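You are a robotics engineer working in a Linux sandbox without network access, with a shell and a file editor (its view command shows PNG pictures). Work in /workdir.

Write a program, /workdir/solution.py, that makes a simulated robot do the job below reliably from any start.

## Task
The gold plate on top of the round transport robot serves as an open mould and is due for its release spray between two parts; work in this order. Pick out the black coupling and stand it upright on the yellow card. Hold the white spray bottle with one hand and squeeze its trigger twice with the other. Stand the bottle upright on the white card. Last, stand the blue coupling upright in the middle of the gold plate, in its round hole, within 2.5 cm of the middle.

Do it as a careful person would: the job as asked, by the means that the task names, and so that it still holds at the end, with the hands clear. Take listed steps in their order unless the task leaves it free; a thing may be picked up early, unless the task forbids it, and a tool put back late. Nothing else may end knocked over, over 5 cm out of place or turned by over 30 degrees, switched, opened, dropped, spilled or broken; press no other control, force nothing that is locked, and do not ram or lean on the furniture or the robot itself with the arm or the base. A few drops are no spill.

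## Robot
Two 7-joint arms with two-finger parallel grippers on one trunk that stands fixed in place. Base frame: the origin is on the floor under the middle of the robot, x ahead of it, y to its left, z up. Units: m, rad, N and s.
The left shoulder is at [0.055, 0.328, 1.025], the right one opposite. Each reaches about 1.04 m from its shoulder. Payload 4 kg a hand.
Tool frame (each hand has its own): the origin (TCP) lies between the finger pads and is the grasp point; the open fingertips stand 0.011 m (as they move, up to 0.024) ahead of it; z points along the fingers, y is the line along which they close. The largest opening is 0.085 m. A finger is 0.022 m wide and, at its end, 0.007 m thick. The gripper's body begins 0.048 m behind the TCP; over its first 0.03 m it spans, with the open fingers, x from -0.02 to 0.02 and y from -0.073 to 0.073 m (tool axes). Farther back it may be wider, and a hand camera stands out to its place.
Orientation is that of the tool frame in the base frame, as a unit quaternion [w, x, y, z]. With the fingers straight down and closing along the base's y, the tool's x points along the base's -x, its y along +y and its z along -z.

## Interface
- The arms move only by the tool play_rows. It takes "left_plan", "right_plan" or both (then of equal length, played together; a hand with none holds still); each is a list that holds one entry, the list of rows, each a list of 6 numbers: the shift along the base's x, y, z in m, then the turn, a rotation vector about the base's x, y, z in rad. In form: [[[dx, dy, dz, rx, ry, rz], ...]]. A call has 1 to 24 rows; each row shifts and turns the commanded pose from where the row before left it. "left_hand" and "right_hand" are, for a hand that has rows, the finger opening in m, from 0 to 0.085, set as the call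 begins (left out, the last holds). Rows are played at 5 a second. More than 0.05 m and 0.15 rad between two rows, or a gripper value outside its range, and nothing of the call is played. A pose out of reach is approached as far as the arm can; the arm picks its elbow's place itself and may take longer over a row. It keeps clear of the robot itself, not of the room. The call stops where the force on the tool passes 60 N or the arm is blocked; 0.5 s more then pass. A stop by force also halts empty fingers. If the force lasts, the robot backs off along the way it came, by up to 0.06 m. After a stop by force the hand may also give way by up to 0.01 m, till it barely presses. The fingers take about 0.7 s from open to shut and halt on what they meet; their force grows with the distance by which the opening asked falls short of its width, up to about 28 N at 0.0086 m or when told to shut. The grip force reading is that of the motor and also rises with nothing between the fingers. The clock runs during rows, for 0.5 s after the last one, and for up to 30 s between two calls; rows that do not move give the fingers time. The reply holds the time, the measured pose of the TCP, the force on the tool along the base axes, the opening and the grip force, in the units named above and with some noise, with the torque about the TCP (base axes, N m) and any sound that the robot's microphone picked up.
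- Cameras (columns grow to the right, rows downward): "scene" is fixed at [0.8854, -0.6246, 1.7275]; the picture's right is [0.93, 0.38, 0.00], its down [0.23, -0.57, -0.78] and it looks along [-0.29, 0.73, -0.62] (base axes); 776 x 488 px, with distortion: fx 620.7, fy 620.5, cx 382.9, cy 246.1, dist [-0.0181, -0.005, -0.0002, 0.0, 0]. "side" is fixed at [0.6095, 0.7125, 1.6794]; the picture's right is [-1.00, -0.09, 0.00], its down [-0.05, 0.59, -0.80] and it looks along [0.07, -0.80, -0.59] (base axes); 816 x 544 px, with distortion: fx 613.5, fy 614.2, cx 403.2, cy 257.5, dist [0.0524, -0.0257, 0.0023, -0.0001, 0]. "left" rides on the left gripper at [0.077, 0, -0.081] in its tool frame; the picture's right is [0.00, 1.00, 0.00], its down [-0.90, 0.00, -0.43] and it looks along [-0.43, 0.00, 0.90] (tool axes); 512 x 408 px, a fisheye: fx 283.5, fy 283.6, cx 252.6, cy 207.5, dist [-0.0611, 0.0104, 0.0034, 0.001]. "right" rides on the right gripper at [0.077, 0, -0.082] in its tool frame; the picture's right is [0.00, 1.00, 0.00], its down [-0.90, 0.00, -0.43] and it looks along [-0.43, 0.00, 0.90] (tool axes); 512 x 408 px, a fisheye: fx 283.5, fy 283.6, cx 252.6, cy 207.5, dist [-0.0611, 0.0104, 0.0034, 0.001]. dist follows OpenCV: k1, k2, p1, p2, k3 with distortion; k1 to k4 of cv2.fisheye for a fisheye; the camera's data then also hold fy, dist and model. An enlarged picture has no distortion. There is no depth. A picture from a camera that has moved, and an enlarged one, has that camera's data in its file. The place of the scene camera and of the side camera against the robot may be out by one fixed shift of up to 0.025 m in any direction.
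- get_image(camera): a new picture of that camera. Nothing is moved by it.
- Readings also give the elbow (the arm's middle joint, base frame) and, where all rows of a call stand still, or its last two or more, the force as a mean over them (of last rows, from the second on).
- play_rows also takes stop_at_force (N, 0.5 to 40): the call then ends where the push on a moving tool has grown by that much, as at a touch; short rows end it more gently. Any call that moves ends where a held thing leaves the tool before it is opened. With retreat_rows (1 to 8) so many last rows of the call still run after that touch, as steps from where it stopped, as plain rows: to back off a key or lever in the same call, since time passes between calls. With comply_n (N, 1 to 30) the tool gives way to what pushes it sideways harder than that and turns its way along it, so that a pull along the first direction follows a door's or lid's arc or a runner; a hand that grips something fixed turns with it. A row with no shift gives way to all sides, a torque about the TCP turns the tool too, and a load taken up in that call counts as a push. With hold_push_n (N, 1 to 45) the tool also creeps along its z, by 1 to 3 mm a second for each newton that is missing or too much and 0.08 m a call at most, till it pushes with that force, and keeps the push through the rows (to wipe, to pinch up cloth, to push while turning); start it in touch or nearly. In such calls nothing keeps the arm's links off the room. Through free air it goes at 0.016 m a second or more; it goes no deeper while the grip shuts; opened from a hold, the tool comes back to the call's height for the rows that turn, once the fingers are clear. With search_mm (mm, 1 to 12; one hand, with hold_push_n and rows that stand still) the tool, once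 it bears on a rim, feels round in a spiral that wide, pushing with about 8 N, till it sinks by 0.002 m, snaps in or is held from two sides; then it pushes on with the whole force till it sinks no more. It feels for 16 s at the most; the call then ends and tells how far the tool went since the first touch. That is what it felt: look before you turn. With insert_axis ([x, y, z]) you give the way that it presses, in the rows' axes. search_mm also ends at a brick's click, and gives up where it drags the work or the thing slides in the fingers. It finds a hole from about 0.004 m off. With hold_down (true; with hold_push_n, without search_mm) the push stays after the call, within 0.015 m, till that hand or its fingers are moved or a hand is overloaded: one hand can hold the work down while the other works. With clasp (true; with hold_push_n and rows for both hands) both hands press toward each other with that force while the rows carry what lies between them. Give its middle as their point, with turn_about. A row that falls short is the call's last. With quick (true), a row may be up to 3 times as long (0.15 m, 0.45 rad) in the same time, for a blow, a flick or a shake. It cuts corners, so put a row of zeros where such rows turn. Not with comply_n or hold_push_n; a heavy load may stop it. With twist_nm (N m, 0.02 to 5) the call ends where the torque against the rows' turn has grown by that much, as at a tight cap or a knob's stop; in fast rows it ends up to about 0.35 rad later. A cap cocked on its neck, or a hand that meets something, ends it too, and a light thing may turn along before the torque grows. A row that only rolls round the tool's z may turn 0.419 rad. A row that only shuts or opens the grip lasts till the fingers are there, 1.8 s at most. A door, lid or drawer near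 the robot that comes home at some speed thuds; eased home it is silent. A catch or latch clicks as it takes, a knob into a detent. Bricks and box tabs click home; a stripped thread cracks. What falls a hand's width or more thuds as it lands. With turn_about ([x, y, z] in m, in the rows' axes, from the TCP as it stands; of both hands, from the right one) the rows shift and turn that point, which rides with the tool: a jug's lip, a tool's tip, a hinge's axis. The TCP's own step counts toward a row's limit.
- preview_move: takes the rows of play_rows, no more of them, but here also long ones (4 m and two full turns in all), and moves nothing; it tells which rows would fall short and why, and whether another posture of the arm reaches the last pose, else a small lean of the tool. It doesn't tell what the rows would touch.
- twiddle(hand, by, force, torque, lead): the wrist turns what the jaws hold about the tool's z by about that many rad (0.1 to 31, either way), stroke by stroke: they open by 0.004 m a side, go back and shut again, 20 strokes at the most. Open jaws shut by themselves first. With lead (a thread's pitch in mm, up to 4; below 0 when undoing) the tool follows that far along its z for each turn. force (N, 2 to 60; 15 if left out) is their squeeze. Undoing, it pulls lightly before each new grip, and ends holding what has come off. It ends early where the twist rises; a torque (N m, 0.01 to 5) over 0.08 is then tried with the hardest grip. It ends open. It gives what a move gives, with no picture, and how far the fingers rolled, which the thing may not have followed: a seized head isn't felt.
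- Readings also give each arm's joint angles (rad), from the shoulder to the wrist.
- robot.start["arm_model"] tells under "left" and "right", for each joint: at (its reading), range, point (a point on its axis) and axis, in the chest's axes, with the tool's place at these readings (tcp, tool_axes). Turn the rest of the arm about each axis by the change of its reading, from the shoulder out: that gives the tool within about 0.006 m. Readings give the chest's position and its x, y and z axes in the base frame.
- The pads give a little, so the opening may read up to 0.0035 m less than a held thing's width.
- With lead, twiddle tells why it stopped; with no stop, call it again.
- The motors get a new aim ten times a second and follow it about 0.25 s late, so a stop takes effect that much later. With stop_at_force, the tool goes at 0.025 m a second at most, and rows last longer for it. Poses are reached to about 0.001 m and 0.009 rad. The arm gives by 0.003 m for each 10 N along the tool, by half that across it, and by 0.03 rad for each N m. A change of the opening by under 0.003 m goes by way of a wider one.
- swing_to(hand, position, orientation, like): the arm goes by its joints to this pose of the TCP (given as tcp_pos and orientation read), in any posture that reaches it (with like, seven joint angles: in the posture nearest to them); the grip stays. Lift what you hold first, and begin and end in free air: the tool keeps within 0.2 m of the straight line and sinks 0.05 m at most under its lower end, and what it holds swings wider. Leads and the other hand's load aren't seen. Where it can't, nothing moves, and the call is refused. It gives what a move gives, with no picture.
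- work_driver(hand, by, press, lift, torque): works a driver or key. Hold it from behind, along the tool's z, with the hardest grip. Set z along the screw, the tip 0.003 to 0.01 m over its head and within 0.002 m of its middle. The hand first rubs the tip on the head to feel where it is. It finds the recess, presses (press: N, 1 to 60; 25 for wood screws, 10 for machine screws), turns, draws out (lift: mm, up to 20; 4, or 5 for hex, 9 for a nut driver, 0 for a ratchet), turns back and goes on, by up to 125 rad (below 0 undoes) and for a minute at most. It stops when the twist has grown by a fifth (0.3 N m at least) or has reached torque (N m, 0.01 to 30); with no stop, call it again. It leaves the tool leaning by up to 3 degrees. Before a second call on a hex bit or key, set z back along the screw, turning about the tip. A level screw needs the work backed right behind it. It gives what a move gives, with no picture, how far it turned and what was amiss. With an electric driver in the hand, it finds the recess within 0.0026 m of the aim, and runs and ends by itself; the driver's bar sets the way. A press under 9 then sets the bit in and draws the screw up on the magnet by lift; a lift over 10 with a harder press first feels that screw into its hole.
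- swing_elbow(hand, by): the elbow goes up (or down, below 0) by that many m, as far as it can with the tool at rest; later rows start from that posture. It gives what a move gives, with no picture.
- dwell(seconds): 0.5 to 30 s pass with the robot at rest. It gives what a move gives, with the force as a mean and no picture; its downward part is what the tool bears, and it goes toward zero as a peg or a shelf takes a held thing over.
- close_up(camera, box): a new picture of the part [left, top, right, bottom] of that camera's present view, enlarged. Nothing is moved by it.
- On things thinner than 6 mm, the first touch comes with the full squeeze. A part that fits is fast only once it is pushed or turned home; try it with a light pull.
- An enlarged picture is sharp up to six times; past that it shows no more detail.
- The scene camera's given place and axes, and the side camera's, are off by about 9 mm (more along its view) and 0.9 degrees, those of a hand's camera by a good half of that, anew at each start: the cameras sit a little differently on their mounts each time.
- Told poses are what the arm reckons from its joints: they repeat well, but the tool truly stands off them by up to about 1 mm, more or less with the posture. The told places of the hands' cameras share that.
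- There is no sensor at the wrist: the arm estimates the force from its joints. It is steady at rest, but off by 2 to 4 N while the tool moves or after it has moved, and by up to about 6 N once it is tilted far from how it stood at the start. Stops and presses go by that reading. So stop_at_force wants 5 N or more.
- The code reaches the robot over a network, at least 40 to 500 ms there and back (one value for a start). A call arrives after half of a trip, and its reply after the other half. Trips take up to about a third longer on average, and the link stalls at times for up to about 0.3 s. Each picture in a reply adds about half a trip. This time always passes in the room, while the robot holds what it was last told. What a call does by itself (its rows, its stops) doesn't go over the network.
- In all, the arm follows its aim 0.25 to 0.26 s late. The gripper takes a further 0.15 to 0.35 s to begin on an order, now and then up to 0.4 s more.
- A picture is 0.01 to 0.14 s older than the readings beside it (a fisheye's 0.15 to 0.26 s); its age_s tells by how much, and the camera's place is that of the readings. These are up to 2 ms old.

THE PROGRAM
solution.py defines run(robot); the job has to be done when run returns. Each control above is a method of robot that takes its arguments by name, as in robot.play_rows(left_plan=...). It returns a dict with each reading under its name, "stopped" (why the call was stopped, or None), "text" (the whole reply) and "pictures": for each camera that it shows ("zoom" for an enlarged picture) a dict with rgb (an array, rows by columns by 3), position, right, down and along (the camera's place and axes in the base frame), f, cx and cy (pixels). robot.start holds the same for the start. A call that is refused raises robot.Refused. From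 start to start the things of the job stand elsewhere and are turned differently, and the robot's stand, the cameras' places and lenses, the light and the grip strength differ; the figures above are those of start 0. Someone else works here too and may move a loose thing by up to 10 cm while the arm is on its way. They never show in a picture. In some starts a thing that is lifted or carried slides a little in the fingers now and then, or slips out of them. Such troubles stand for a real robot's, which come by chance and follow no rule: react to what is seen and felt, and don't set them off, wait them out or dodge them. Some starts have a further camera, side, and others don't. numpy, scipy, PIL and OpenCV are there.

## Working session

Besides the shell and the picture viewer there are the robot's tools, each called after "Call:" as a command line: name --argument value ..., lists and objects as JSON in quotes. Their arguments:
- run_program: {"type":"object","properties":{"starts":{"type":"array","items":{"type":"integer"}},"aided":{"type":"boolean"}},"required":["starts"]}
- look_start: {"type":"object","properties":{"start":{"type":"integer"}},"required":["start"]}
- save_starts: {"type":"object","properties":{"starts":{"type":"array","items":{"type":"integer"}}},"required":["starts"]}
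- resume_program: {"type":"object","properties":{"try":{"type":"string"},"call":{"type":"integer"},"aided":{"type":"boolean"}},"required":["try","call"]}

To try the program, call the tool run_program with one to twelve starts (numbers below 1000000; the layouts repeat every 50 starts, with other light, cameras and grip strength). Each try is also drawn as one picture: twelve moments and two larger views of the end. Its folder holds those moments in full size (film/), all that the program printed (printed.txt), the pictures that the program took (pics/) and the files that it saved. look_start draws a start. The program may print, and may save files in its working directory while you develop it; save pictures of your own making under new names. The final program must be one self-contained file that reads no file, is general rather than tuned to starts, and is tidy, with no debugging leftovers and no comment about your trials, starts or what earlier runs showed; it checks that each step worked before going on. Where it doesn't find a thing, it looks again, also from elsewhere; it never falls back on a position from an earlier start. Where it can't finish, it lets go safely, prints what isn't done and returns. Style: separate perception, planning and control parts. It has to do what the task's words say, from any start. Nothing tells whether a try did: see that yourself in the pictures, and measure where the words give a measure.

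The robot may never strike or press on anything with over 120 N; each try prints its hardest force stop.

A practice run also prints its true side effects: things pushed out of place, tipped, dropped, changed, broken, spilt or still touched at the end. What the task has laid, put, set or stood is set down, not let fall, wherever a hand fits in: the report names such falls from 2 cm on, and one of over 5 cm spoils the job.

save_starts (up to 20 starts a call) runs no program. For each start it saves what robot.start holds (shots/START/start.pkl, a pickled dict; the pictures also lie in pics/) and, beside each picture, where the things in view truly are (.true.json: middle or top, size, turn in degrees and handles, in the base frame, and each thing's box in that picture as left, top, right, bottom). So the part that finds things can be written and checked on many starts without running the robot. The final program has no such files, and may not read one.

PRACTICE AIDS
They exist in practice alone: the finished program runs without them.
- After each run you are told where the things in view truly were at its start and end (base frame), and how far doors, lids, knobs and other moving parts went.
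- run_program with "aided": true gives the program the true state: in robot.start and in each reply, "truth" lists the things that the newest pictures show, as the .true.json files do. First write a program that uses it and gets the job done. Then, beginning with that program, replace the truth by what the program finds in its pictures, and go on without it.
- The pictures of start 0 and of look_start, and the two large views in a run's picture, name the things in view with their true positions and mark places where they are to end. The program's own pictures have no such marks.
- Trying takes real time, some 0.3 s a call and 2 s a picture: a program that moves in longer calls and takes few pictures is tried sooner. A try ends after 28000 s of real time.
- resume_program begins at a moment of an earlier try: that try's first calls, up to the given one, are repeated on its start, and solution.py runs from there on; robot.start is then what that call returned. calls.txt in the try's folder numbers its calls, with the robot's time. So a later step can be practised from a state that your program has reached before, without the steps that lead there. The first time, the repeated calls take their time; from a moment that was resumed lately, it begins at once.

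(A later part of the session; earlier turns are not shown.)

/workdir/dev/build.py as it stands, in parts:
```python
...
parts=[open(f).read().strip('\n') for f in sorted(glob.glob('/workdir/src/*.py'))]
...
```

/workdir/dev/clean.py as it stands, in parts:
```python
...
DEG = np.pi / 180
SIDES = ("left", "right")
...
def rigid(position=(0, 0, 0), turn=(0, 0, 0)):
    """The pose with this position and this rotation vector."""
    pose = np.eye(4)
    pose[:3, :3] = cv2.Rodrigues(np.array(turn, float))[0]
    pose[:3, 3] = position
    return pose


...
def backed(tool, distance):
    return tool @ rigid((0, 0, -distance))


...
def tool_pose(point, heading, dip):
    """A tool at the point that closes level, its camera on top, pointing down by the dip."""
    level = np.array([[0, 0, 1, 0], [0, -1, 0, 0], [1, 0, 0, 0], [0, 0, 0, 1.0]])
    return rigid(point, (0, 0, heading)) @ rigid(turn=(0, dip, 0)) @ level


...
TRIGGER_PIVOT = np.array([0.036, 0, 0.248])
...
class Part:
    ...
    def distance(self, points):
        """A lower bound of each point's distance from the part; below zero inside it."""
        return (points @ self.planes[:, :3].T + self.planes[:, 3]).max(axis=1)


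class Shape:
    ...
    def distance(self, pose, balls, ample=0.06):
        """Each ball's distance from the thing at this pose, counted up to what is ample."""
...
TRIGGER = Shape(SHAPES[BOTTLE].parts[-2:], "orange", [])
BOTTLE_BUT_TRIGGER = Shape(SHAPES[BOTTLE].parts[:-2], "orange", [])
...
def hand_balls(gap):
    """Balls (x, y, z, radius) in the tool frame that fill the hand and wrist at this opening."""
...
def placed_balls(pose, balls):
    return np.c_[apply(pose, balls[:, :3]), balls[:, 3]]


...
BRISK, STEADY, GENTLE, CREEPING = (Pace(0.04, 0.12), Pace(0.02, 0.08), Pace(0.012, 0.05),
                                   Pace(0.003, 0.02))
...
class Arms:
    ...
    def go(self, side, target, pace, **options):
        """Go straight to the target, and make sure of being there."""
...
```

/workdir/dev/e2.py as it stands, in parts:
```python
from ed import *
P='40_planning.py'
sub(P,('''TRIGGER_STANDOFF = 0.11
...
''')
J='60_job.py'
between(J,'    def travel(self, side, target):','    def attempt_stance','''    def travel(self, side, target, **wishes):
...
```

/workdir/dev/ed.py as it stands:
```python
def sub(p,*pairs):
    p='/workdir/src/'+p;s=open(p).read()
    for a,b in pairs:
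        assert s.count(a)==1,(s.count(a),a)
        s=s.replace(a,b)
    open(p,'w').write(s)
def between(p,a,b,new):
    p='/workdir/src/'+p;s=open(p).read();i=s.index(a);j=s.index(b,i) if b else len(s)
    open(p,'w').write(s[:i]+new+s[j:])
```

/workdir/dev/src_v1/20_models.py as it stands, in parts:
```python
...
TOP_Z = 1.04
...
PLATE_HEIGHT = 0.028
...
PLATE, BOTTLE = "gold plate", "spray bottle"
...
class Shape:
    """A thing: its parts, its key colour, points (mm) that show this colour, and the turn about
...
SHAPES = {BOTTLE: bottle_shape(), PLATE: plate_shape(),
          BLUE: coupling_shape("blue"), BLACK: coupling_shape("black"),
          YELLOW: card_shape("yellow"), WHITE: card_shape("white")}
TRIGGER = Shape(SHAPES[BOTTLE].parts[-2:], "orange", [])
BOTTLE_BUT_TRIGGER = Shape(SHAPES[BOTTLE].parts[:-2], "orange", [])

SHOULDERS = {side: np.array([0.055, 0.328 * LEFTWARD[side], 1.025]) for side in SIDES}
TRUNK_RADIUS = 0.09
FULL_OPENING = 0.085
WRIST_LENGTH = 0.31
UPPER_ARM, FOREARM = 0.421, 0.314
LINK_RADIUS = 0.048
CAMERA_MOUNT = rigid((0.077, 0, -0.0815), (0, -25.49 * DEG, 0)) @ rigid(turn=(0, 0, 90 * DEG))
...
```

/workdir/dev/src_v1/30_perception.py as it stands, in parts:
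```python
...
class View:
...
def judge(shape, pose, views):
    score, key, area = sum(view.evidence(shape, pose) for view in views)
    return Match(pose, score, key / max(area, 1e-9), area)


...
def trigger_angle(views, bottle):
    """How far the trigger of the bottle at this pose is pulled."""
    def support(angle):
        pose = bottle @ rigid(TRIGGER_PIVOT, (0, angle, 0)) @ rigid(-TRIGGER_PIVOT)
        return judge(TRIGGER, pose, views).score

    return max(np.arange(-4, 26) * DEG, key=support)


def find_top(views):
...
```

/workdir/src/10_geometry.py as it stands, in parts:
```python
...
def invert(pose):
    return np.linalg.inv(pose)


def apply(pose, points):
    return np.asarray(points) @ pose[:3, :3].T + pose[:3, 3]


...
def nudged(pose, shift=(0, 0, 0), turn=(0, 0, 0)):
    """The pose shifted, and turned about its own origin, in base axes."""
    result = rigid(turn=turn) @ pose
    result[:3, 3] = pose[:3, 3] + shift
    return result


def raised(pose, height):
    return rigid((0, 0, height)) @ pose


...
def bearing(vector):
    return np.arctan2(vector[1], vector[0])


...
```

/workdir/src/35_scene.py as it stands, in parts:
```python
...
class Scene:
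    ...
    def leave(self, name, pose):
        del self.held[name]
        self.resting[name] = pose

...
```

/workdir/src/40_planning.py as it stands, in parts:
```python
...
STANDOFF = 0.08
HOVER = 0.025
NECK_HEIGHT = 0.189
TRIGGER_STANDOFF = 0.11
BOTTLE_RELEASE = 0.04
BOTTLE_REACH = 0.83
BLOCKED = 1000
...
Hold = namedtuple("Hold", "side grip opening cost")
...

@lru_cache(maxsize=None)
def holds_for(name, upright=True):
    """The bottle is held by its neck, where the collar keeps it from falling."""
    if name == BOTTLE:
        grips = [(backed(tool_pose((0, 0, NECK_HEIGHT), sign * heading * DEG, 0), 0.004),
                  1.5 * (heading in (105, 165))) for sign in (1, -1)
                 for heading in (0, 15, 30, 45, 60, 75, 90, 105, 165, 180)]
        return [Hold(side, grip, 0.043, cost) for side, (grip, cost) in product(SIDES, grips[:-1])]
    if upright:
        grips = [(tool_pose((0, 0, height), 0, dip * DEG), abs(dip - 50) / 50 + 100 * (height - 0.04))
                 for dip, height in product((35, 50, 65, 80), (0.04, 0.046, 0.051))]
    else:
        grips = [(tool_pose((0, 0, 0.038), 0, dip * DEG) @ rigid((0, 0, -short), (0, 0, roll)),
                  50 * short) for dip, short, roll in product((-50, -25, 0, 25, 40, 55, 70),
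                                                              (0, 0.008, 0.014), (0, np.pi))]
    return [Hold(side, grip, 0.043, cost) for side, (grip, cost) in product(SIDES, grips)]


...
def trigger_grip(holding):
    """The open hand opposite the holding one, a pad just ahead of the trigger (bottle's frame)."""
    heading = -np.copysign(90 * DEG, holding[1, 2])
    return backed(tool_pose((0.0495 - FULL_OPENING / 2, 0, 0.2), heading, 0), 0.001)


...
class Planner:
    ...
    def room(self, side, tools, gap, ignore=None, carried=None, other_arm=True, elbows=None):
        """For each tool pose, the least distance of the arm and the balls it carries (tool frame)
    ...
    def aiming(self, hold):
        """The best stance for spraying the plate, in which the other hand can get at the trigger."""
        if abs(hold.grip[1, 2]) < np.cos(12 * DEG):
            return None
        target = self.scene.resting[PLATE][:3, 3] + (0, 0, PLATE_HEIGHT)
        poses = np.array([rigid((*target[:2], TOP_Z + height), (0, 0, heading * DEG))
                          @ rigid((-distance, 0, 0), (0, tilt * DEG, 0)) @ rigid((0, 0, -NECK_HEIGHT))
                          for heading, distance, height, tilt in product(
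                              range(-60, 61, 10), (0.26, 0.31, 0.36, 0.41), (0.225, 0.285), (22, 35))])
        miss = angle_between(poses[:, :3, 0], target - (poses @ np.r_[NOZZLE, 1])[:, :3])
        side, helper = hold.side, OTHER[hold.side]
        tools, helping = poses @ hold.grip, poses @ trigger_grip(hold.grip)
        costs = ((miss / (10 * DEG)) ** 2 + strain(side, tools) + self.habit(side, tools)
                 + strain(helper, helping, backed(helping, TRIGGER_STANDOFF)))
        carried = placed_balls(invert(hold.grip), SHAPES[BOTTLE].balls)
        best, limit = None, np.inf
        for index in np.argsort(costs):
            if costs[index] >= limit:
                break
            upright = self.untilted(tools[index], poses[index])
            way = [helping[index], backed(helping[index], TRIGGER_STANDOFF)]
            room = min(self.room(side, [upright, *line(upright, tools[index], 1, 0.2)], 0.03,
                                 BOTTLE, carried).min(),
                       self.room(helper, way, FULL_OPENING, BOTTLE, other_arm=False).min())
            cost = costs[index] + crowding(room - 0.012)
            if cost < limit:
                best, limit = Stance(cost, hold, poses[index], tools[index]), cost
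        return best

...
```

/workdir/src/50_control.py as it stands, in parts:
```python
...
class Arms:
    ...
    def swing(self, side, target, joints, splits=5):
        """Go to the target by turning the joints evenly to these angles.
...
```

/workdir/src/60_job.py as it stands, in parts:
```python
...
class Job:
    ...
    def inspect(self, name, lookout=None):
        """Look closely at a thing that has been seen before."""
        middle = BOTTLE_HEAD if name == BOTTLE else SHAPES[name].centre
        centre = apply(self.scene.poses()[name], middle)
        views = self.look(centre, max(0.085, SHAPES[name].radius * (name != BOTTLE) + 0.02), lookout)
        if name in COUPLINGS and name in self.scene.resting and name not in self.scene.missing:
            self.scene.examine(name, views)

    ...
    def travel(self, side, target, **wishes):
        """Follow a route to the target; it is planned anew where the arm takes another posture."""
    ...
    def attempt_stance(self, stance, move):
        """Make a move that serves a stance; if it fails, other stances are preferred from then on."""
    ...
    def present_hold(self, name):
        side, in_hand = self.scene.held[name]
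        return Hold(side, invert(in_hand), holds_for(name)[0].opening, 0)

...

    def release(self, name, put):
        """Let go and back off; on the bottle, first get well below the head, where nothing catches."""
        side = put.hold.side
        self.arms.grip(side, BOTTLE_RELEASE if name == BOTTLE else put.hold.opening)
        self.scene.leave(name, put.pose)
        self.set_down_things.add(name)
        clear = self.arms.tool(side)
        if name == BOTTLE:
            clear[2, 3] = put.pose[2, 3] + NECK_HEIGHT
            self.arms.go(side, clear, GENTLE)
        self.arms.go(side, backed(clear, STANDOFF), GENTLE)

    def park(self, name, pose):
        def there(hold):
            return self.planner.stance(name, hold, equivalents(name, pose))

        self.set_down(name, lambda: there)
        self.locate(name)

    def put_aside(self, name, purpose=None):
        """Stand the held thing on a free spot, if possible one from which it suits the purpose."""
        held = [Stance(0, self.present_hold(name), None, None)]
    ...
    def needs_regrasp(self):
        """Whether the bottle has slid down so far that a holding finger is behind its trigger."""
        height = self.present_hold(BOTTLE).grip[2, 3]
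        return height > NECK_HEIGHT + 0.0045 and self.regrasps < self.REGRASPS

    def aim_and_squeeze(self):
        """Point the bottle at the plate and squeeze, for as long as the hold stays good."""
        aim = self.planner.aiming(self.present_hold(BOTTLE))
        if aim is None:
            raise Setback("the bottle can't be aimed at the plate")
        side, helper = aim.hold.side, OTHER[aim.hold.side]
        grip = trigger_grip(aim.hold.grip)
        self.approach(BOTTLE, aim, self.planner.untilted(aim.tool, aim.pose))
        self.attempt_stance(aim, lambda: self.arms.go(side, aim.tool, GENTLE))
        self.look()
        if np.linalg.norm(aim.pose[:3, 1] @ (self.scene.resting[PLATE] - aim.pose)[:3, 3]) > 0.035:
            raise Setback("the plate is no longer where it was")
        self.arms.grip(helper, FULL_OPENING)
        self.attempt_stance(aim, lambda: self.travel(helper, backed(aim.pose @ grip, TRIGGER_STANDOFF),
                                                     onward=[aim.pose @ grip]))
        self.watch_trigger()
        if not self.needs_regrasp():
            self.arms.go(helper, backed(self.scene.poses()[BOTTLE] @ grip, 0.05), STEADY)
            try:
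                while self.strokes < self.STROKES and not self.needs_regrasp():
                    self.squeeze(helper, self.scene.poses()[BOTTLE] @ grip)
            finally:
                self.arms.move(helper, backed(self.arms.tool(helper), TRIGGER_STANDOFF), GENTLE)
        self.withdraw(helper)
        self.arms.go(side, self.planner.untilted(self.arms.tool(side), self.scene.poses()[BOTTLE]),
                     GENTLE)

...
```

View /workdir/dev/a.png

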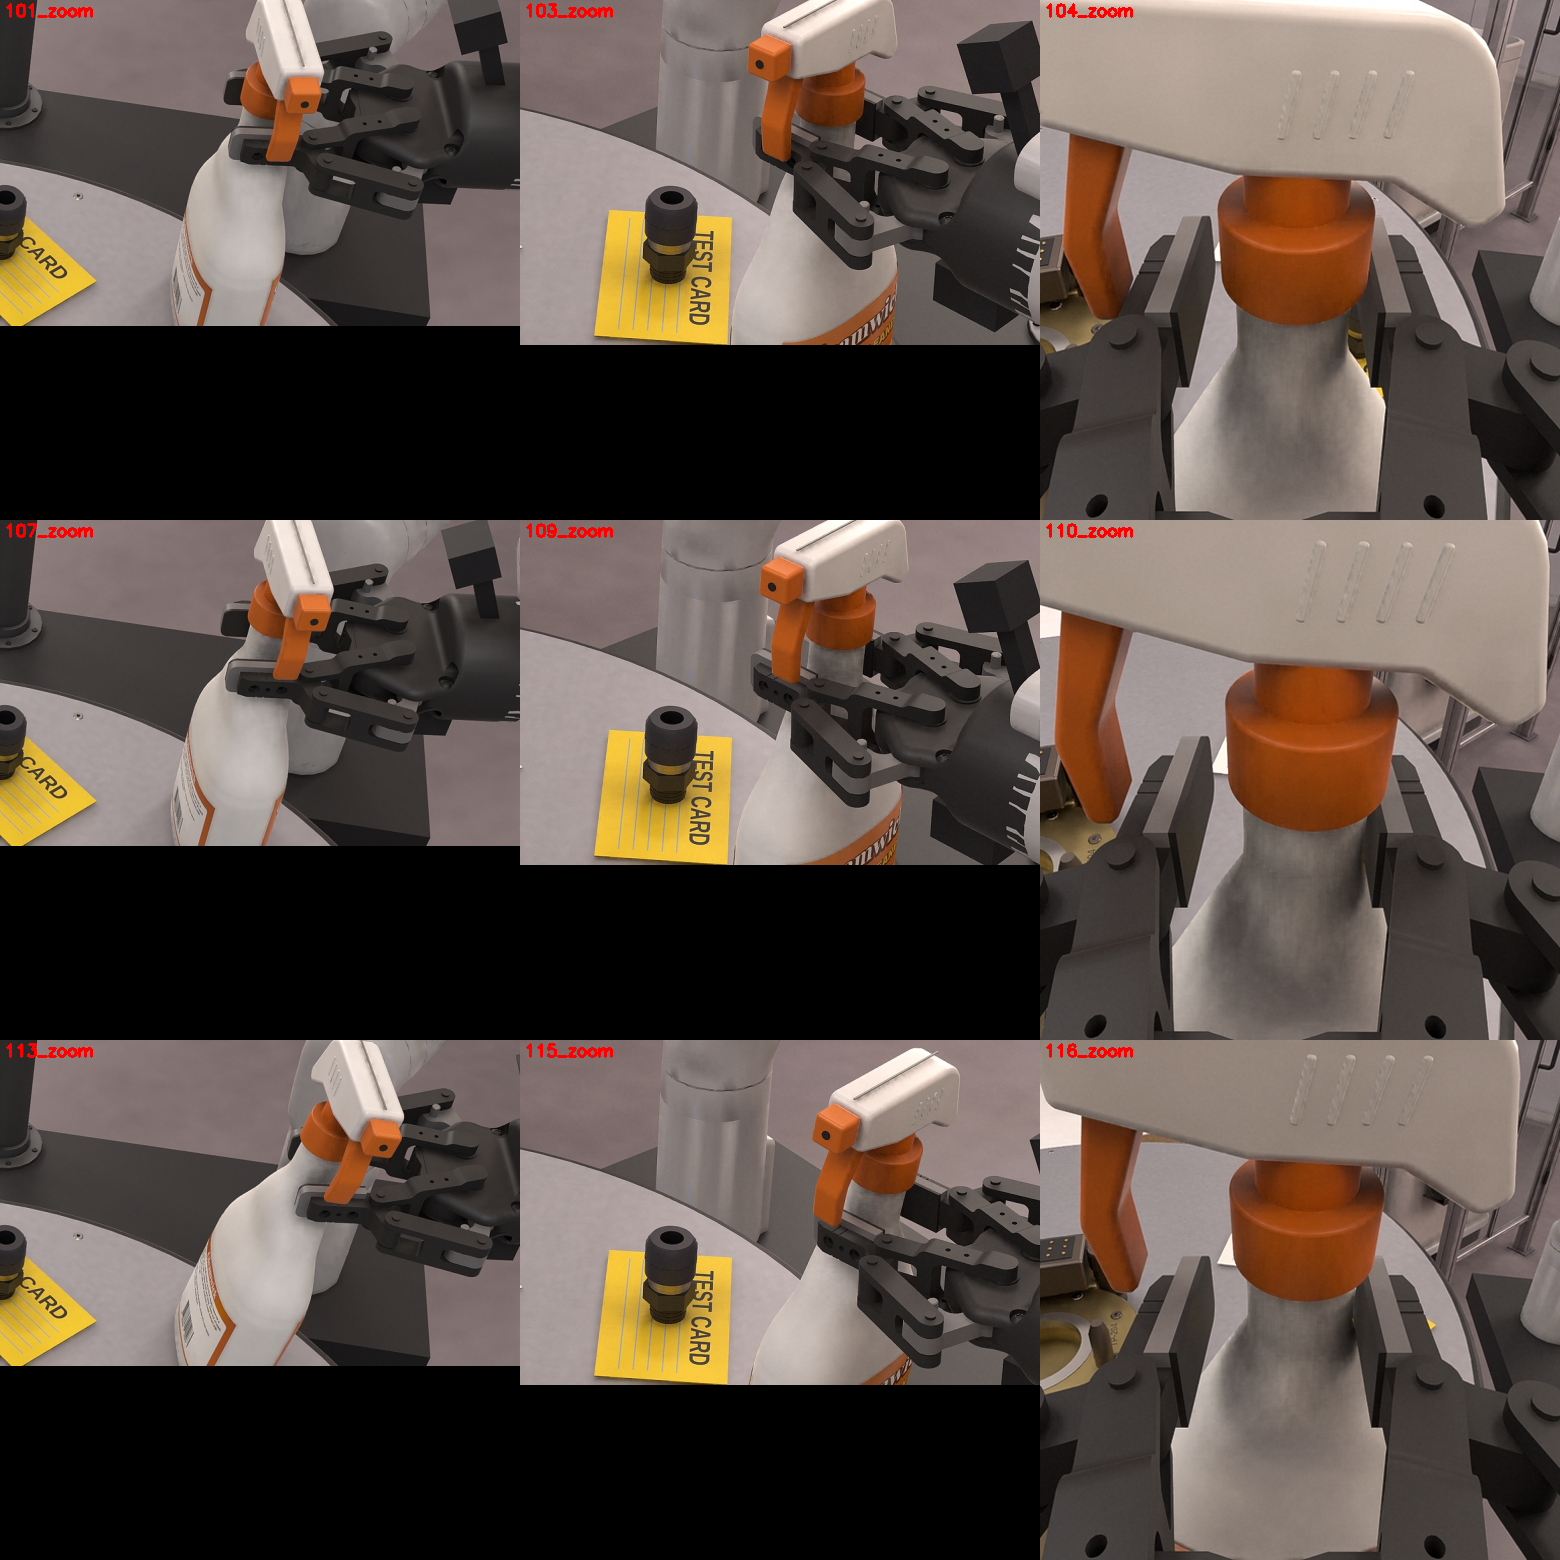

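```bash
cd /workdir && cp -r src dev/src_v2 && cat > dev/b1.py <<'EOF'
exec(open('dev/clean.py').read())
def trig(angle): return rigid(TRIGGER_PIVOT, (0, angle, 0)) @ rigid(-TRIGGER_PIVOT)
def free(grip,gap=0.029):
    b=placed_balls(grip,hand_balls(gap))
    for a in np.arange(0,20.1,0.5):
        if TRIGGER.distance(trig(a*DEG),b).min()<0: return a-.5
    return 20
for h in (20,30,35,40,45,50,60,90):
    print(h,[ (d,free(backed(tool_pose((0,0,.197),h*DEG,0),0.024-d/1000))) for d in (10,12,14,16,18,20)])
for h in (0,15,30,40,45,60,75,90,105,120,150,165,180):
  for back in (0.004,0.010):
    g=backed(tool_pose((0,0,.197),h*DEG,0),back)
    print(h,back,[round(1e3*min(TRIGGER.distance(np.eye(4),placed_balls(backed(g,s),hand_balls(o))).min() for s in (0,.01,.02,.03,.05)),1) for o in (.03,.04,.05,.06,.07,.085)],round(1e3*BOTTLE_BUT_TRIGGER.distance(np.eye(4),placed_balls(g,hand_balls(.06))).min(),1))
EOF
python3 dev/b1.py; cat dev/mock.py | head -70
```

```text
20 [(10, 20), (12, 20), (14, 20), (16, 20), (18, 20), (20, 20)]
30 [(10, 20), (12, 20), (14, 20), (16, np.float64(16.5)), (18, np.float64(14.5)), (20, np.float64(13.0))]
35 [(10, 20), (12, 20), (14, np.float64(17.5)), (16, np.float64(15.5)), (18, np.float64(14.0)), (20, np.float64(12.0))]
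40 [(10, 20), (12, 20), (14, np.float64(16.5)), (16, np.float64(15.0)), (18, np.float64(13.5)), (20, np.float64(12.0))]
45 [(10, 20), (12, np.float64(17.5)), (14, np.float64(16.0)), (16, np.float64(14.5)), (18, np.float64(13.0)), (20, np.float64(11.5))]
50 [(10, 20), (12, np.float64(17.0)), (14, np.float64(16.0)), (16, np.float64(14.5)), (18, np.float64(13.0)), (20, np.float64(11.5))]
60 [(10, np.float64(17.5)), (12, np.float64(16.5)), (14, np.float64(15.5)), (16, np.float64(14.5)), (18, np.float64(13.5)), (20, np.float64(12.5))]
90 [(10, np.float64(12.5)), (12, np.float64(12.5)), (14, np.float64(12.5)), (16, np.float64(9.0)), (18, np.float64(9.0)), (20, np.float64(9.0))]
0 0.004 [np.float64(17.4), np.float64(18.6), np.float64(20.2), np.float64(22.4), np.float64(27.4), np.float64(34.9)] 13.4
0 0.01 [np.float64(23.4), np.float64(24.5), np.float64(26.1), np.float64(28.3), np.float64(31.0), np.float64(36.6)] 13.3
15 0.004 [np.float64(13.2), np.float64(13.0), np.float64(13.3), np.float64(18.2), np.float64(23.8), np.float64(32.4)] 11.3
15 0.01 [np.float64(19.0), np.float64(18.8), np.float64(19.1), np.float64(19.8), np.float64(25.3), np.float64(34.0)] 11.7
30 0.004 [np.float64(10.4), np.float64(8.9), np.float64(7.8), np.float64(12.0), np.float64(17.8), np.float64(27.0)] 12.0
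30 0.01 [np.float64(15.6), np.float64(14.1), np.float64(13.0), np.float64(15.0), np.float64(20.8), np.float64(30.0)] 13.8
40 0.004 [np.float64(9.5), np.float64(7.1), np.float64(5.5), np.float64(7.0), np.float64(12.6), np.float64(21.9)] 13.6
40 0.01 [np.float64(14.0), np.float64(11.7), np.float64(9.7), np.float64(10.9), np.float64(16.5), np.float64(25.8)] 13.7
45 0.004 [np.float64(9.2), np.float64(6.9), np.float64(4.5), np.float64(4.3), np.float64(9.8), np.float64(19.0)] 13.4
45 0.01 [np.float64(13.5), np.float64(10.7), np.float64(8.4), np.float64(8.5), np.float64(14.0), np.float64(23.2)] 13.3
60 0.004 [np.float64(9.7), np.float64(6.4), np.float64(2.8), np.float64(-0.0), np.float64(0.4), np.float64(8.9)] 13.8
60 0.01 [np.float64(12.7), np.float64(9.0), np.float64(5.8), np.float64(2.6), np.float64(5.6), np.float64(14.1)] 13.8
75 0.004 [np.float64(9.3), np.float64(5.6), np.float64(1.2), np.float64(-2.6), np.float64(-4.3), np.float64(-2.5)] 11.9
75 0.01 [np.float64(11.7), np.float64(7.1), np.float64(2.7), np.float64(-1.0), np.float64(-3.1), np.float64(3.3)] 13.1
90 0.004 [np.float64(4.0), np.float64(2.0), np.float64(-2.5), np.float64(-4.5), np.float64(-6.0), np.float64(-2.3)] 10.8
90 0.01 [np.float64(7.0), np.float64(2.0), np.float64(0.0), np.float64(-3.0), np.float64(-5.5), np.float64(-2.3)] 13.3
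105 0.004 [np.float64(0.5), np.float64(-4.1), np.float64(-5.9), np.float64(-7.0), np.float64(-6.0), np.float64(-2.2)] 13.8
105 0.01 [np.float64(-0.1), np.float64(-1.0), np.float64(-5.9), np.float64(-6.0), np.float64(-5.9), np.float64(-1.7)] 13.8
120 0.004 [np.float64(-7.0), np.float64(-6.7), np.float64(-8.0), np.float64(-6.9), np.float64(-6.3), np.float64(-1.0)] 13.8
120 0.01 [np.float64(-3.5), np.float64(-8.0), np.float64(-8.0), np.float64(-7.0), np.float64(-6.4), np.float64(-0.9)] 13.8
150 0.004 [np.float64(-9.5), np.float64(-7.8), np.float64(-4.7), np.float64(-1.3), np.float64(2.6), np.float64(3.0)] 12.0
150 0.01 [np.float64(-8.0), np.float64(-6.3), np.float64(-3.6), np.float64(0.0), np.float64(3.5), np.float64(5.1)] 12.0
165 0.004 [np.float64(-3.6), np.float64(-0.6), np.float64(1.7), np.float64(3.0), np.float64(3.0), np.float64(3.0)] 12.0
165 0.01 [np.float64(-5.1), np.float64(-1.4), np.float64(2.1), np.float64(4.9), np.float64(4.9), np.float64(4.9)] 13.8
180 0.004 [np.float64(3.0), np.float64(3.0), np.float64(3.0), np.float64(3.0), np.float64(3.0), np.float64(3.0)] 13.4
180 0.01 [np.float64(4.5), np.float64(7.2), np.float64(7.2), np.float64(7.2), np.float64(7.2), np.float64(7.2)] 13.3
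"""kinematic mock: tests the flow and the planner on true layouts"""
import sys,json,time,pickle,io,contextlib
exec(open('/workdir/dev/clean.py').read())
np.set_printoptions(precision=2,suppress=True,linewidth=200)
S0=pickle.load(open('/workdir/shots/0/start.pkl','rb'))
def truth_pose(t):
    y=t['yaw']*DEG;p=rigid([*t['centre'][:2],t['foot_top_z'][0]],(0,0,y))
    if t['name']=='spray bottle': return p@rigid((.003,0,0),(0,0,np.pi))
    if t['name']=='large tool plate': return p@rigid((.0096,0,0))
    return p
def truths(T):
    g=lambda n,i=0:truth_pose([t for t in T if t['name']==n][i])
    return {BOTTLE:g('spray bottle'),PLATE:g('large tool plate'),BLUE:g(BLUE),BLACK:g(BLACK),YELLOW:g('index card'),WHITE:g('index card',1)}
class Mock:
    class Refused(Exception): pass
    def __init__(s):
        s.C={h:Chain(S0['arm_model'][h],S0['chest position']) for h in SIDES}
        s.T={h:HUBS[h].copy() for h in SIDES};s.q={h:s.C[h].solve(HUBS[h][None],np.array([HUB_JOINTS]))[0] for h in SIDES};s.g={h:.085 for h in SIDES}
        s.start=dict(s.rd(),arm_model=S0['arm_model']);s.start['chest position']=S0['chest position'];s.t=0;s.sig=9;s.lim=9;s.swings=0;s.tilt=0;s.room=1;s.low=9
    def rd(s):
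        r=dict(stopped=None,text='')
        for h in SIDES:
            x,y,z,w=Rotation.from_matrix(s.T[h][:3,:3]).as_quat()
            r.update({h+'_tcp_pos':s.T[h][:3,3].copy(),h+'_orientation':[w,x,y,z],h+'_finger_gap':s.g[h],h+'_force':[0,0,0],h+'_elbow':s.C[h].place(s.q[h][None])[1][0,3],h+'_joint angles':s.q[h].copy()})
        return r
    def play_rows(s,**k):
        for h in SIDES:
            for r in k.get(h+'_plan',[[]])[0]:
                s.T[h]=nudged(s.T[h],r[:3],r[3:]);s.t+=.2;s.q[h]=s.C[h].solve(s.T[h][None],s.q[h][None])[0]
                T,P,A=s.C[h].place(s.q[h][None]);sg=np.linalg.svd(np.c_[np.cross(A[0],T[0,:3,3]-P[0]),.3*A[0]])[1][-1]
                if sg<s.sig: s.sig,s.where=sg,(h,s.q[h].copy())
                s.lim=min(s.lim,(np.array([3.05,2.2,3.05,2.53,3.05,2.04,3.05])-np.abs(s.q[h])).min())
            if h+'_hand' in k: s.g[h]=k[h+'_hand'] or .03
        s.t+=.7;return s.rd()
    def dwell(s,**k): s.t+=1;return s.rd()
    def swing_to(s,hand,position,orientation,like):
        w,x,y,z=orientation;T=rigid(position,Rotation.from_quat([x,y,z,w]).as_rotvec());q=s.C[hand].solve(T[None],np.array([like]))[0]
        tools,P,_=s.C[hand].place(np.linspace(s.q[hand],q,40))
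        if J.scene.load(hand)==BOTTLE: s.tilt=max(s.tilt,angle_between(tools[:,2,:3],tools[0,2,:3]).max())
        if J.scene.resting: s.room=min(s.room,J.planner.room_as_is(hand,tools,P[:,3]).min())
        s.low=min(s.low,P[:,3,2].min())
        if VERB: print('   swing',hand,T[:3,3],q,'dq%.1f'%np.abs(q-s.q[hand]).max(),J.scene.load(hand) or '')
        s.t+=.8+3*np.abs(q-s.q[hand]).max();s.swings+=1;s.T[hand]=T;s.q[hand]=q;return s.rd()
VERB=False
Eyes.calibrate=lambda *a:None;Eyes.views=lambda *a:[];Scene.examine=lambda *a:None;Scene.trigger_angle=lambda s,v:20*DEG if next(flip) else 0;Scene.update=lambda *a:None
import itertools
def desc(st):
    z=st.tool[:3,2];return f"{st.hold.side[0]}{bearing(z)/DEG:.0f}/{-np.arcsin(z[2])/DEG:.0f}{'' if st.tool[2,0]>-.1 else 'u'}({st.cost:.1f})"
log=[]
_ci=Job.close_in
def ci(s,name,pick): log.append(name[:3]+':'+desc(pick));_ci(s,name,pick)
Job.close_in=ci
_as=Job.attempt_stance
def att(s,st,mv):
    s.last=st;_as(s,st,mv)
Job.attempt_stance=att
_lv=Scene.leave
def lv(s,name,pose): log.append('>'+desc(J.last));_lv(s,name,pose)
Scene.leave=lv
_aq=Job.aim_and_squeeze
def aq(s):
    _aq(s);st=s.last;t=s.scene.resting[PLATE][:3,3]+(0,0,.028)-apply(st.pose,NOZZLE);log.append(f'aim{desc(st)}')
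Job.aim_and_squeeze=aq
def trial(k,change=None,brief=False):
    global J,flip
    flip=itertools.cycle([0,1,0,1,0]);log.clear()
    TR=truths(json.load(open(f'/workdir/shots/{k}/pics/000_scene.true.json'))['things'])
    if change: change(TR)
    R=Mock();J=Job(R);J.scene.resting=TR;J.scene.missing=set();J.scene.top=np.array(TOPS.get(k,(np.mean([p[0,3] for p in TR.values()])+.05,0.)));J.ATTEMPTS=2
    t=time.time();u=J.work();print(k,f'{time.time()-t:.0f}s T{R.t:.0f} sw{R.swings} sig{R.sig:.3f} lim{R.lim:.2f} tilt{R.tilt/DEG:.0f} room{R.room*1e3:.0f} elb{R.low:.2f}','' if brief else ' '.join(log),u or '',R.where if R.sig<.04 else '',flush=True)
```

```bash
cd /workdir && grep -h "trigger " runs/02[03]_start*/log.txt | sed 's/pics\[[^]]*\]//' | cut -c1-130 | awk 'NR%2==1' | head -40; tail -12 dev/mock.py
```

```text
[ 195.5] trigger 0  grip[  0.2  -6.7 191.1] clicks0 e-0,-0,+0 ax5 lean30/32 trig-0.0 F2.3
[ 207.7] trigger 19  grip[  0.2  -6.7 191.1] clicks1 e-0,-0,-1 ax5 lean30/31 trig18.9 F12.9
[ 218.2] trigger 13  grip[  0.3  -7.3 192. ] clicks2 e-0,-2,-0 ax6 lean30/31 trig14.0 F10.3
[ 226.3] trigger -2  grip[  0.3  -7.3 192. ] clicks2 e-1,-1,-1 ax6 lean30/32 trig-0.0 F0.4
[ 131.1] trigger 15  grip[ -0.   -6.3 191.8] clicks1 e-1,+3,-2 ax9 lean30/30 trig15.1 F8.9
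[ 139.3] trigger 22  grip[ -0.2  -7.7 192.1] clicks1 e-1,+3,-1 ax10 lean30/30 trig20.0 F9.8
[ 151.2] trigger 14  grip[ -0.2  -7.7 192.1] clicks2 e-1,+3,-1 ax10 lean30/30 trig14.9 F8.2
[ 160.5] trigger -3  grip[ -0.2  -7.7 192.1] clicks2 e-1,+4,-2 ax10 lean31/31 trig-0.0 F-2.0
[ 150.6] trigger 14  grip[  0.    3.2 190.1] clicks1 e-1,-0,-0 ax2 lean30/32 trig14.0 F10.0
[ 160.0] trigger 1  grip[  0.    3.2 190.1] clicks1 e-1,+0,-0 ax3 lean30/32 trig-0.0 F0.6
[ 170.6] trigger 19  grip[ -0.    2.2 190. ] clicks2 e-1,+1,-0 ax2 lean29/32 trig18.9 F10.3
[ 202.6] trigger -1  grip[  0.4  -7.2 194.6] clicks0 e+0,+4,-2 ax8 lean31/31 trig-0.0 F4.7
[ 198.4] trigger 0  grip[ 1.000e-01 -5.700e+00  1.921e+02] clicks0 e-0,-1,+0 ax6 lean31/33 trig-0.0 F1.6
[ 210.2] trigger 19  grip[  0.2  -6.6 193.2] clicks1 e-0,-1,-1 ax5 lean31/32 trig19.7 F8.9
[ 219.9] trigger 13  grip[  0.2  -6.6 193.2] clicks2 e-1,-0,-2 ax5 lean31/32 trig14.8 F9.8
[ 227.5] trigger -1  grip[  0.2  -6.6 193.2] clicks2 e-0,-0,-1 ax5 lean31/33 trig-0.0 F1.5
[ 182.8] trigger 11  grip[  0.2   7.1 194. ] clicks1 e+0,-0,-1 ax5 lean31/33 trig12.9 F5.7
[ 191.0] trigger -2  grip[  0.2   7.1 194. ] clicks1 e-0,+0,-1 ax5 lean32/33 trig-0.0 F-1.8
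[ 285.7] trigger 12  grip[  0.   -4.4 191.4] clicks2 e+0,+2,-0 ax8 lean31/31 trig13.3 F9.8
[ 292.6] trigger 18  grip[-1.000e-01 -5.500e+00  1.919e+02] clicks2 e-1,+2,-1 ax12 lean31/31 trig20.0 F11.5
[ 301.4] trigger -3  grip[ -0.4  -7.  192.6] clicks2 e+0,+2,-1 ax9 lean31/32 trig-0.0 F1.3
[ 361.4] trigger -1  grip[ -0.   -7.2 191.6] clicks0 e-0,+3,-1 ax7 lean31/32 trig-0.0 F1.9
[ 371.4] trigger 20  grip[ -0.   -8.2 192.6] clicks1 e-0,+1,-1 ax9 lean31/31 trig19.4 F11.8
[ 379.7] trigger 11  grip[-1.000e-01 -9.500e+00  1.932e+02] clicks2 e-1,+2,-0 ax10 lean31/31 trig14.2 F9.7
[ 384.7] trigger 18  grip[-1.000e-01 -9.500e+00  1.932e+02] clicks2 e-1,+2,-1 ax10 lean31/31 trig20.0 F14.1
[ 390.7] trigger -4  grip[-1.000e-01 -8.800e+00  1.928e+02] clicks2 e-1,+1,-0 ax11 lean31/32 trig-0.0 F2.1
[ 242.0] trigger 0  grip[  0.7  -7.2 197.3] clicks0 e-0,+3,-2 ax5 lean31/31 trig-0.0 F1.8
[ 425.8] trigger 0  grip[  0.9  -7.6 198. ] clicks0 e-1,+3,-2 ax6 lean31/32 trig-0.0 F2.2
[ 565.1] trigger -2  grip[  0.2  -6.2 195. ] clicks0 e-0,+2,-2 ax3 lean32/32 trig-0.0 F2.2
[ 660.5] trigger 13  grip[  0.4  -8.8 193.2] clicks1 e-1,+0,-1 ax6 lean29/31 trig13.7 F11.1
[ 666.9] trigger -1  grip[  0.4  -8.8 193.2] clicks1 e-0,+0,-1 ax6 lean30/31 trig-0.0 F1.1
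[ 674.2] trigger 20  grip[  0.6  -9.8 194.1] clicks2 e-1,-0,-2 ax6 lean29/30 trig19.5 F10.9
[ 137.5] trigger -2  grip[  0.3  -5.6 194.6] clicks0 e-2,+5,-2 ax13 lean32/31 trig-0.0 F-1.4
[ 258.9] trigger 1  grip[1.000e-01 7.700e+00 1.922e+02] clicks0 e-1,-1,-0 ax2 lean33/35 trig-0.0 F-0.4
[ 269.6] trigger 20  grip[1.000e-01 7.700e+00 1.921e+02] clicks1 e-1,-1,+0 ax2 lean31/34 trig18.5 F7.5
[ 277.6] trigger 15  grip[1.000e-01 8.000e+00 1.924e+02] clicks2 e-2,-1,+0 ax3 lean31/34 trig14.5 F7.1
[ 282.7] trigger 20  grip[1.000e-01 8.000e+00 1.924e+02] clicks2 e-1,-1,+0 ax3 lean31/33 trig20.0 F8.8
def trial(k,change=None,brief=False):
    global J,flip
    flip=itertools.cycle([0,1,0,1,0]);log.clear()
    TR=truths(json.load(open(f'/workdir/shots/{k}/pics/000_scene.true.json'))['things'])
    if change: change(TR)
    R=Mock();J=Job(R);J.scene.resting=TR;J.scene.missing=set();J.scene.top=np.array(TOPS.get(k,(np.mean([p[0,3] for p in TR.values()])+.05,0.)));J.ATTEMPTS=2
    t=time.time();u=J.work();print(k,f'{time.time()-t:.0f}s T{R.t:.0f} sw{R.swings} sig{R.sig:.3f} lim{R.lim:.2f} tilt{R.tilt/DEG:.0f} room{R.room*1e3:.0f} elb{R.low:.2f}','' if brief else ' '.join(log),u or '',R.where if R.sig<.04 else '',flush=True)
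TOPS={}
if __name__=='__main__':
    VERB='v' in sys.argv
    for k in sys.argv[1:]:
        if k.isdigit(): trial(int(k),brief='b' in sys.argv)
```

```bash
cd /workdir && cat dev/ed.py && cat > dev/e3.py <<'EOF'
from ed import *
sub('20_models.py',('''BOTTLE_BUT_TRIGGER = Shape(SHAPES[BOTTLE].parts[:-2], "orange", [])
''','''BOTTLE_BUT_TRIGGER = Shape(SHAPES[BOTTLE].parts[:-2], "orange", [])


def pulled(angle):
    """The trigger's pose in the bottle's frame when it is pulled by this angle."""
    return rigid(TRIGGER_PIVOT, (0, angle, 0)) @ rigid(-TRIGGER_PIVOT)

'''))
sub('30_perception.py',('''    def support(angle):
        pose = bottle @ rigid(TRIGGER_PIVOT, (0, angle, 0)) @ rigid(-TRIGGER_PIVOT)
        return judge(TRIGGER, pose, views).score

    return max(np.arange(-4, 26) * DEG, key=support)
''','''    return max(np.arange(-4, 26) * DEG,
               key=lambda angle: judge(TRIGGER, bottle @ pulled(angle), views).score)
'''))
sub('40_planning.py',('NECK_HEIGHT = 0.189\n','NECK_HEIGHT = 0.189\nSPRAY_HEADING = 40\n'),('BOTTLE_RELEASE = 0.04\n',''),
('''        grips = [(backed(tool_pose((0, 0, NECK_HEIGHT), sign * heading * DEG, 0), 0.004),
                  1.5 * (heading in (105, 165))) for sign in (1, -1)
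                 for heading in (0, 15, 30, 45, 60, 75, 90, 105, 165, 180)]
        return [Hold(side, grip, 0.043, cost) for side, (grip, cost) in product(SIDES, grips[:-1])]
''','''        kinds = [(0, 0.193, 0.006, 0), (20, 0.193, 0.006, 0), (SPRAY_HEADING, 0.193, 0.012, 0),
                 (60, NECK_HEIGHT, 0.008, 1), (75, NECK_HEIGHT, 0.006, 1.5), (90, NECK_HEIGHT, 0.006, 1.5),
                 (105, NECK_HEIGHT, 0.006, 3), (165, NECK_HEIGHT, 0.006, 2), (180, NECK_HEIGHT, 0.006, 0.5)]
        grips = [(backed(tool_pose((0, 0, height), sign * heading * DEG, 0), short), cost)
                 for heading, height, short, cost in kinds for sign in (1, -1) if sign > 0 or heading % 180]
        return [Hold(side, grip, opening_for(name, grip), cost)
                for side, (grip, cost) in product(SIDES, grips)]
'''),
('''    return [Hold(side, grip, 0.043, cost) for side, (grip, cost) in product(SIDES, grips)]
''','''    return [Hold(side, grip, opening_for(name, grip), cost) for side, (grip, cost) in product(SIDES, grips)]
'''),
('''@lru_cache(maxsize=None)
def holds_for(''','''def opening_for(name, grip):
    """How wide the fingers open round a thing: narrowly where one is behind the bottle's trigger."""
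    if name != BOTTLE:
        return 0.043
    return 0.041 if 55 * DEG < abs(bearing(grip[:3, 2])) < 155 * DEG else 0.07


def free_stroke(grip):
    """How far the trigger can be pulled before it meets a finger that holds the bottle's neck."""
    balls = placed_balls(grip, hand_balls(0.029))
    angles = np.arange(21) * DEG
    return next((angle for angle in angles if TRIGGER.distance(pulled(angle), balls).min() < 0), angles[-1])


@lru_cache(maxsize=None)
def holds_for('''),
('''    """The open hand opposite the holding one, a pad just ahead of the trigger (bottle's frame)."""
    heading = -np.copysign(90 * DEG, holding[1, 2])
    return backed(tool_pose((0.0495 - FULL_OPENING / 2, 0, 0.2), heading, 0), 0.001)
''','''    """The shut hand on the holding one's far side, a finger's back just ahead of the trigger."""
    return backed(tool_pose((0.0605, 0, 0.2), -np.copysign(100 * DEG, holding[1, 2]), 0), 0.012)
'''))
between('40_planning.py','        if abs(hold.grip[1, 2]) < np.cos(12 * DEG):','        miss = angle_between','''        if abs(hold.grip[1, 2]) < np.sin(25 * DEG) or free_stroke(hold.grip) < 14 * DEG:
            return None
        target = self.scene.resting[PLATE][:3, 3] + (0, 0, PLATE_HEIGHT)
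        # The bottle is tilted about the fingers' length, so that it bears on a pad and can't swing.
        tilted = rigid(turn=35 * DEG * np.sign(hold.grip[1, 2]) * hold.grip[:3, 2])
        tilted = rigid(turn=(0, 0, -bearing(tilted[:3, 0]))) @ tilted @ rigid((0, 0, -hold.grip[2, 3]))
        poses = np.array([rigid((*target[:2], TOP_Z + height), (0, 0, heading * DEG))
                          @ rigid((-distance, 0, 0)) @ tilted for heading, distance, height in product(
                              range(-90, 91, 10), (0.31, 0.36, 0.41, 0.46), (0.225, 0.285))])
''')
sub('40_planning.py',('self.room(helper, way, FULL_OPENING, BOTTLE, other_arm=False)','self.room(helper, way, 0, BOTTLE, other_arm=False)'))
sub('60_job.py',('return Hold(side, invert(in_hand), holds_for(name)[0].opening, 0)','return Hold(side, invert(in_hand), opening_for(name, invert(in_hand)), 0)'),
('        self.arms.grip(helper, FULL_OPENING)\n        self.attempt_stance(aim, lambda: self.travel(helper','        self.arms.grip(helper, 0.0)\n        self.attempt_stance(aim, lambda: self.travel(helper'))
between('60_job.py','    def release(self, name, put):','    def park(','''    def release(self, name, put):
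        side = put.hold.side
        self.arms.grip(side, put.hold.opening)
        self.scene.leave(name, put.pose)
        self.set_down_things.add(name)
        if name == BOTTLE:
            self.free_neck(side)
        self.arms.go(side, backed(self.arms.tool(side), STANDOFF), GENTLE)

    def free_neck(self, side):
        """Keep the open fingers centred on the bottle's neck until it has settled between them."""
        for _ in range(4):
            self.inspect(BOTTLE)
            neck, tool = apply(self.scene.resting[BOTTLE], (0, 0, NECK_HEIGHT)), self.arms.tool(side)
            aside, below = (neck - tool[:3, 3]) @ tool[:3, 1], tool[2, 3] - neck[2]
            if abs(aside) < 0.0015:
                self.arms.go(side, raised(tool, -below), GENTLE)
                return
            self.arms.go(side, nudged(tool, np.clip(aside, -0.008, 0.008) * tool[:3, 1]), GENTLE)

''')
between('60_job.py','        """Whether the bottle has slid down so far','    def aim_and_squeeze','''        """Whether the bottle has slid in the fingers so that one of them would stop its trigger."""
        return free_stroke(self.present_hold(BOTTLE).grip) < 15 * DEG and self.regrasps < self.REGRASPS

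''')
EOF
PYTHONPATH=dev python3 dev/e3.py && python3 dev/build.py && sed -i "s/if h+'_hand' in k: s.g\[h\]=k\[h+'_hand'\] or .03/if h+'_hand' in k: s.g[h]=k[h+'_hand'] or (0. if BOTTLE in J.scene.held else .03)/; s/log.append(f'aim{desc(st)}')/log.append(f'aim{desc(st)} miss{angle_between(st.pose[:3,0],t)\/DEG:.0f} d{np.linalg.norm(t):.2f} b{bearing(t)\/DEG:.0f}')/" dev/mock.py && (python3 dev/mock.py 0 1 2 3 4 5 > dev/m1.txt 2>&1 & python3 dev/mock.py 6 7 8 9 10 11 > dev/m2.txt 2>&1; wait; cat dev/m1.txt dev/m2.txt | cut -c1-330)
```

```text
def sub(p,*pairs):
    p='/workdir/src/'+p;s=open(p).read()
    for a,b in pairs:
        assert s.count(a)==1,(s.count(a),a)
        s=s.replace(a,b)
    open(p,'w').write(s)
def between(p,a,b,new):
    p='/workdir/src/'+p;s=open(p).read();i=s.index(a);j=s.index(b,i) if b else len(s)
    open(p,'w').write(s[:i]+new+s[j:])
1849 lines
0 17s T190 sw23 sig0.039 lim0.25 tilt3 room20 elb1.33 bla:r50/35(4.3) >r72/35(0.1) spr:l-37/-0(10.7) >l-30/0(0.1) spr:r-15/-0(1.7) aimr100/0(1.6) miss0 d0.39 b10 >r74/-0(0.6) blu:l-28/50(1.2) >l-0/50(8.1)  ('left', array([ 0.22,  0.97,  0.03,  0.71,  1.32, -0.46, -1.32]))
1 11s T167 sw19 sig0.045 lim0.30 tilt4 room4 elb1.37 bla:l5/35(3.9) >l6/35(0.2) spr:r-17/-0(0.3) aimr75/-0(2.6) miss10 d0.45 b45 >r84/-0(1.2) blu:l-21/35(1.0) >l-5/35(7.7)  
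2 9s T177 sw20 sig0.059 lim0.30 tilt4 room17 elb1.32 bla:l5/35(3.9) >l5/35(0.2) spr:l0/-0(1.9) aiml-90/-0(1.5) miss0 d0.39 b0 >l-61/-0(0.2) blu:l-35/35(1.6) >l5/35(2.5)  
3 6s T159 sw15 sig0.045 lim0.26 tilt4 room17 elb1.36 bla:l5/35(3.9) >l-15/35(0.1) spr:r-2/-0(2.9) aimr85/-0(1.3) miss3 d0.44 b34 >r81/-0(1.2) blu:l-38/35(1.5) >l5/35(2.5)  
4 9s T175 sw26 sig0.084 lim0.26 tilt4 room20 elb1.38 bla:l5/50(3.8) >l3/50(0.2) spr:r-32/-0(1.3) aimr85/-0(1.4) miss3 d0.44 b34 >r-14/-0(0.5) blu:l-26/50(1.3) >l5/50(2.8)  
5 13s T220 sw32 sig0.082 lim0.26 tilt3 room20 elb1.32 bla:l5/50(3.9) >l-4/50(0.2) spr:r-37/-0(2.5) >r60/0(0.4) spr:r-45/-0(2.1) aimr100/0(1.8) miss0 d0.39 b10 >r57/0(0.3) blu:l-19/50(1.3) >l5/50(2.8)  
6 12s T215 sw27 sig0.048 lim0.26 tilt4 room17 elb1.36 bla:l5/35(3.9) >l-12/35(0.1) spr:r7/-0(0.9) >r60/-0(0.3) spr:r-45/-0(1.9) aimr102/0(1.6) miss2 d0.39 b32 >r59/0(0.4) blu:l-31/35(1.6) >l5/35(2.5)  
7 8s T161 sw17 sig0.057 lim0.26 tilt7 room17 elb1.35 bla:l5/35(3.9) >l8/35(0.2) spr:l-2/-0(1.7) aiml-72/-0(1.4) miss2 d0.39 b-2 >l-77/-0(0.7) blu:l-25/35(1.6) >l5/35(2.5)  
8 19s T191 sw24 sig0.035 lim0.30 tilt5 room23 elb1.37 bla:l5/50(3.7) >l-4/50(0.2) spr:r-27/-0(1.3) aimr95/-0(2.1) miss3 d0.44 b44 >r-13/-0(0.5) blu:l-20/50(1.2) >l5/50(2.6)  ('left', array([ 0.72,  0.07, -0.15,  1.91, -2.11,  0.38,  1.64]))
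9 9s T148 sw19 sig0.045 lim0.23 tilt4 room21 elb1.38 bla:r50/50(3.6) >r50/50(0.2) spr:r22/-0(1.1) aimr85/0(2.4) miss6 d0.40 b34 >r60/-0(0.6) blu:l-26/50(1.2) >l-70/50(2.5)  
10 13s T212 sw29 sig0.067 lim0.17 tilt3 room21 elb1.32 bla:r15/50(3.6) >r35/50(0.2) spr:r-16/-0(0.7) >r45/-0(0.2) spr:r-45/-0(2.2) aimr100/0(3.0) miss10 d0.31 b10 >r75/0(1.0) blu:l-24/50(1.3) >l5/50(2.6)  
11 11s T219 sw33 sig0.059 lim0.26 tilt4 room17 elb1.37 bla:r25/50(3.6) >r27/50(0.2) spr:r-25/-0(0.7) >r60/0(0.3) spr:r-30/-0(1.8) aimr90/0(2.2) miss4 d0.35 b0 >r56/0(1.6) blu:r31/50(1.4) >r15/50(2.5)  
```

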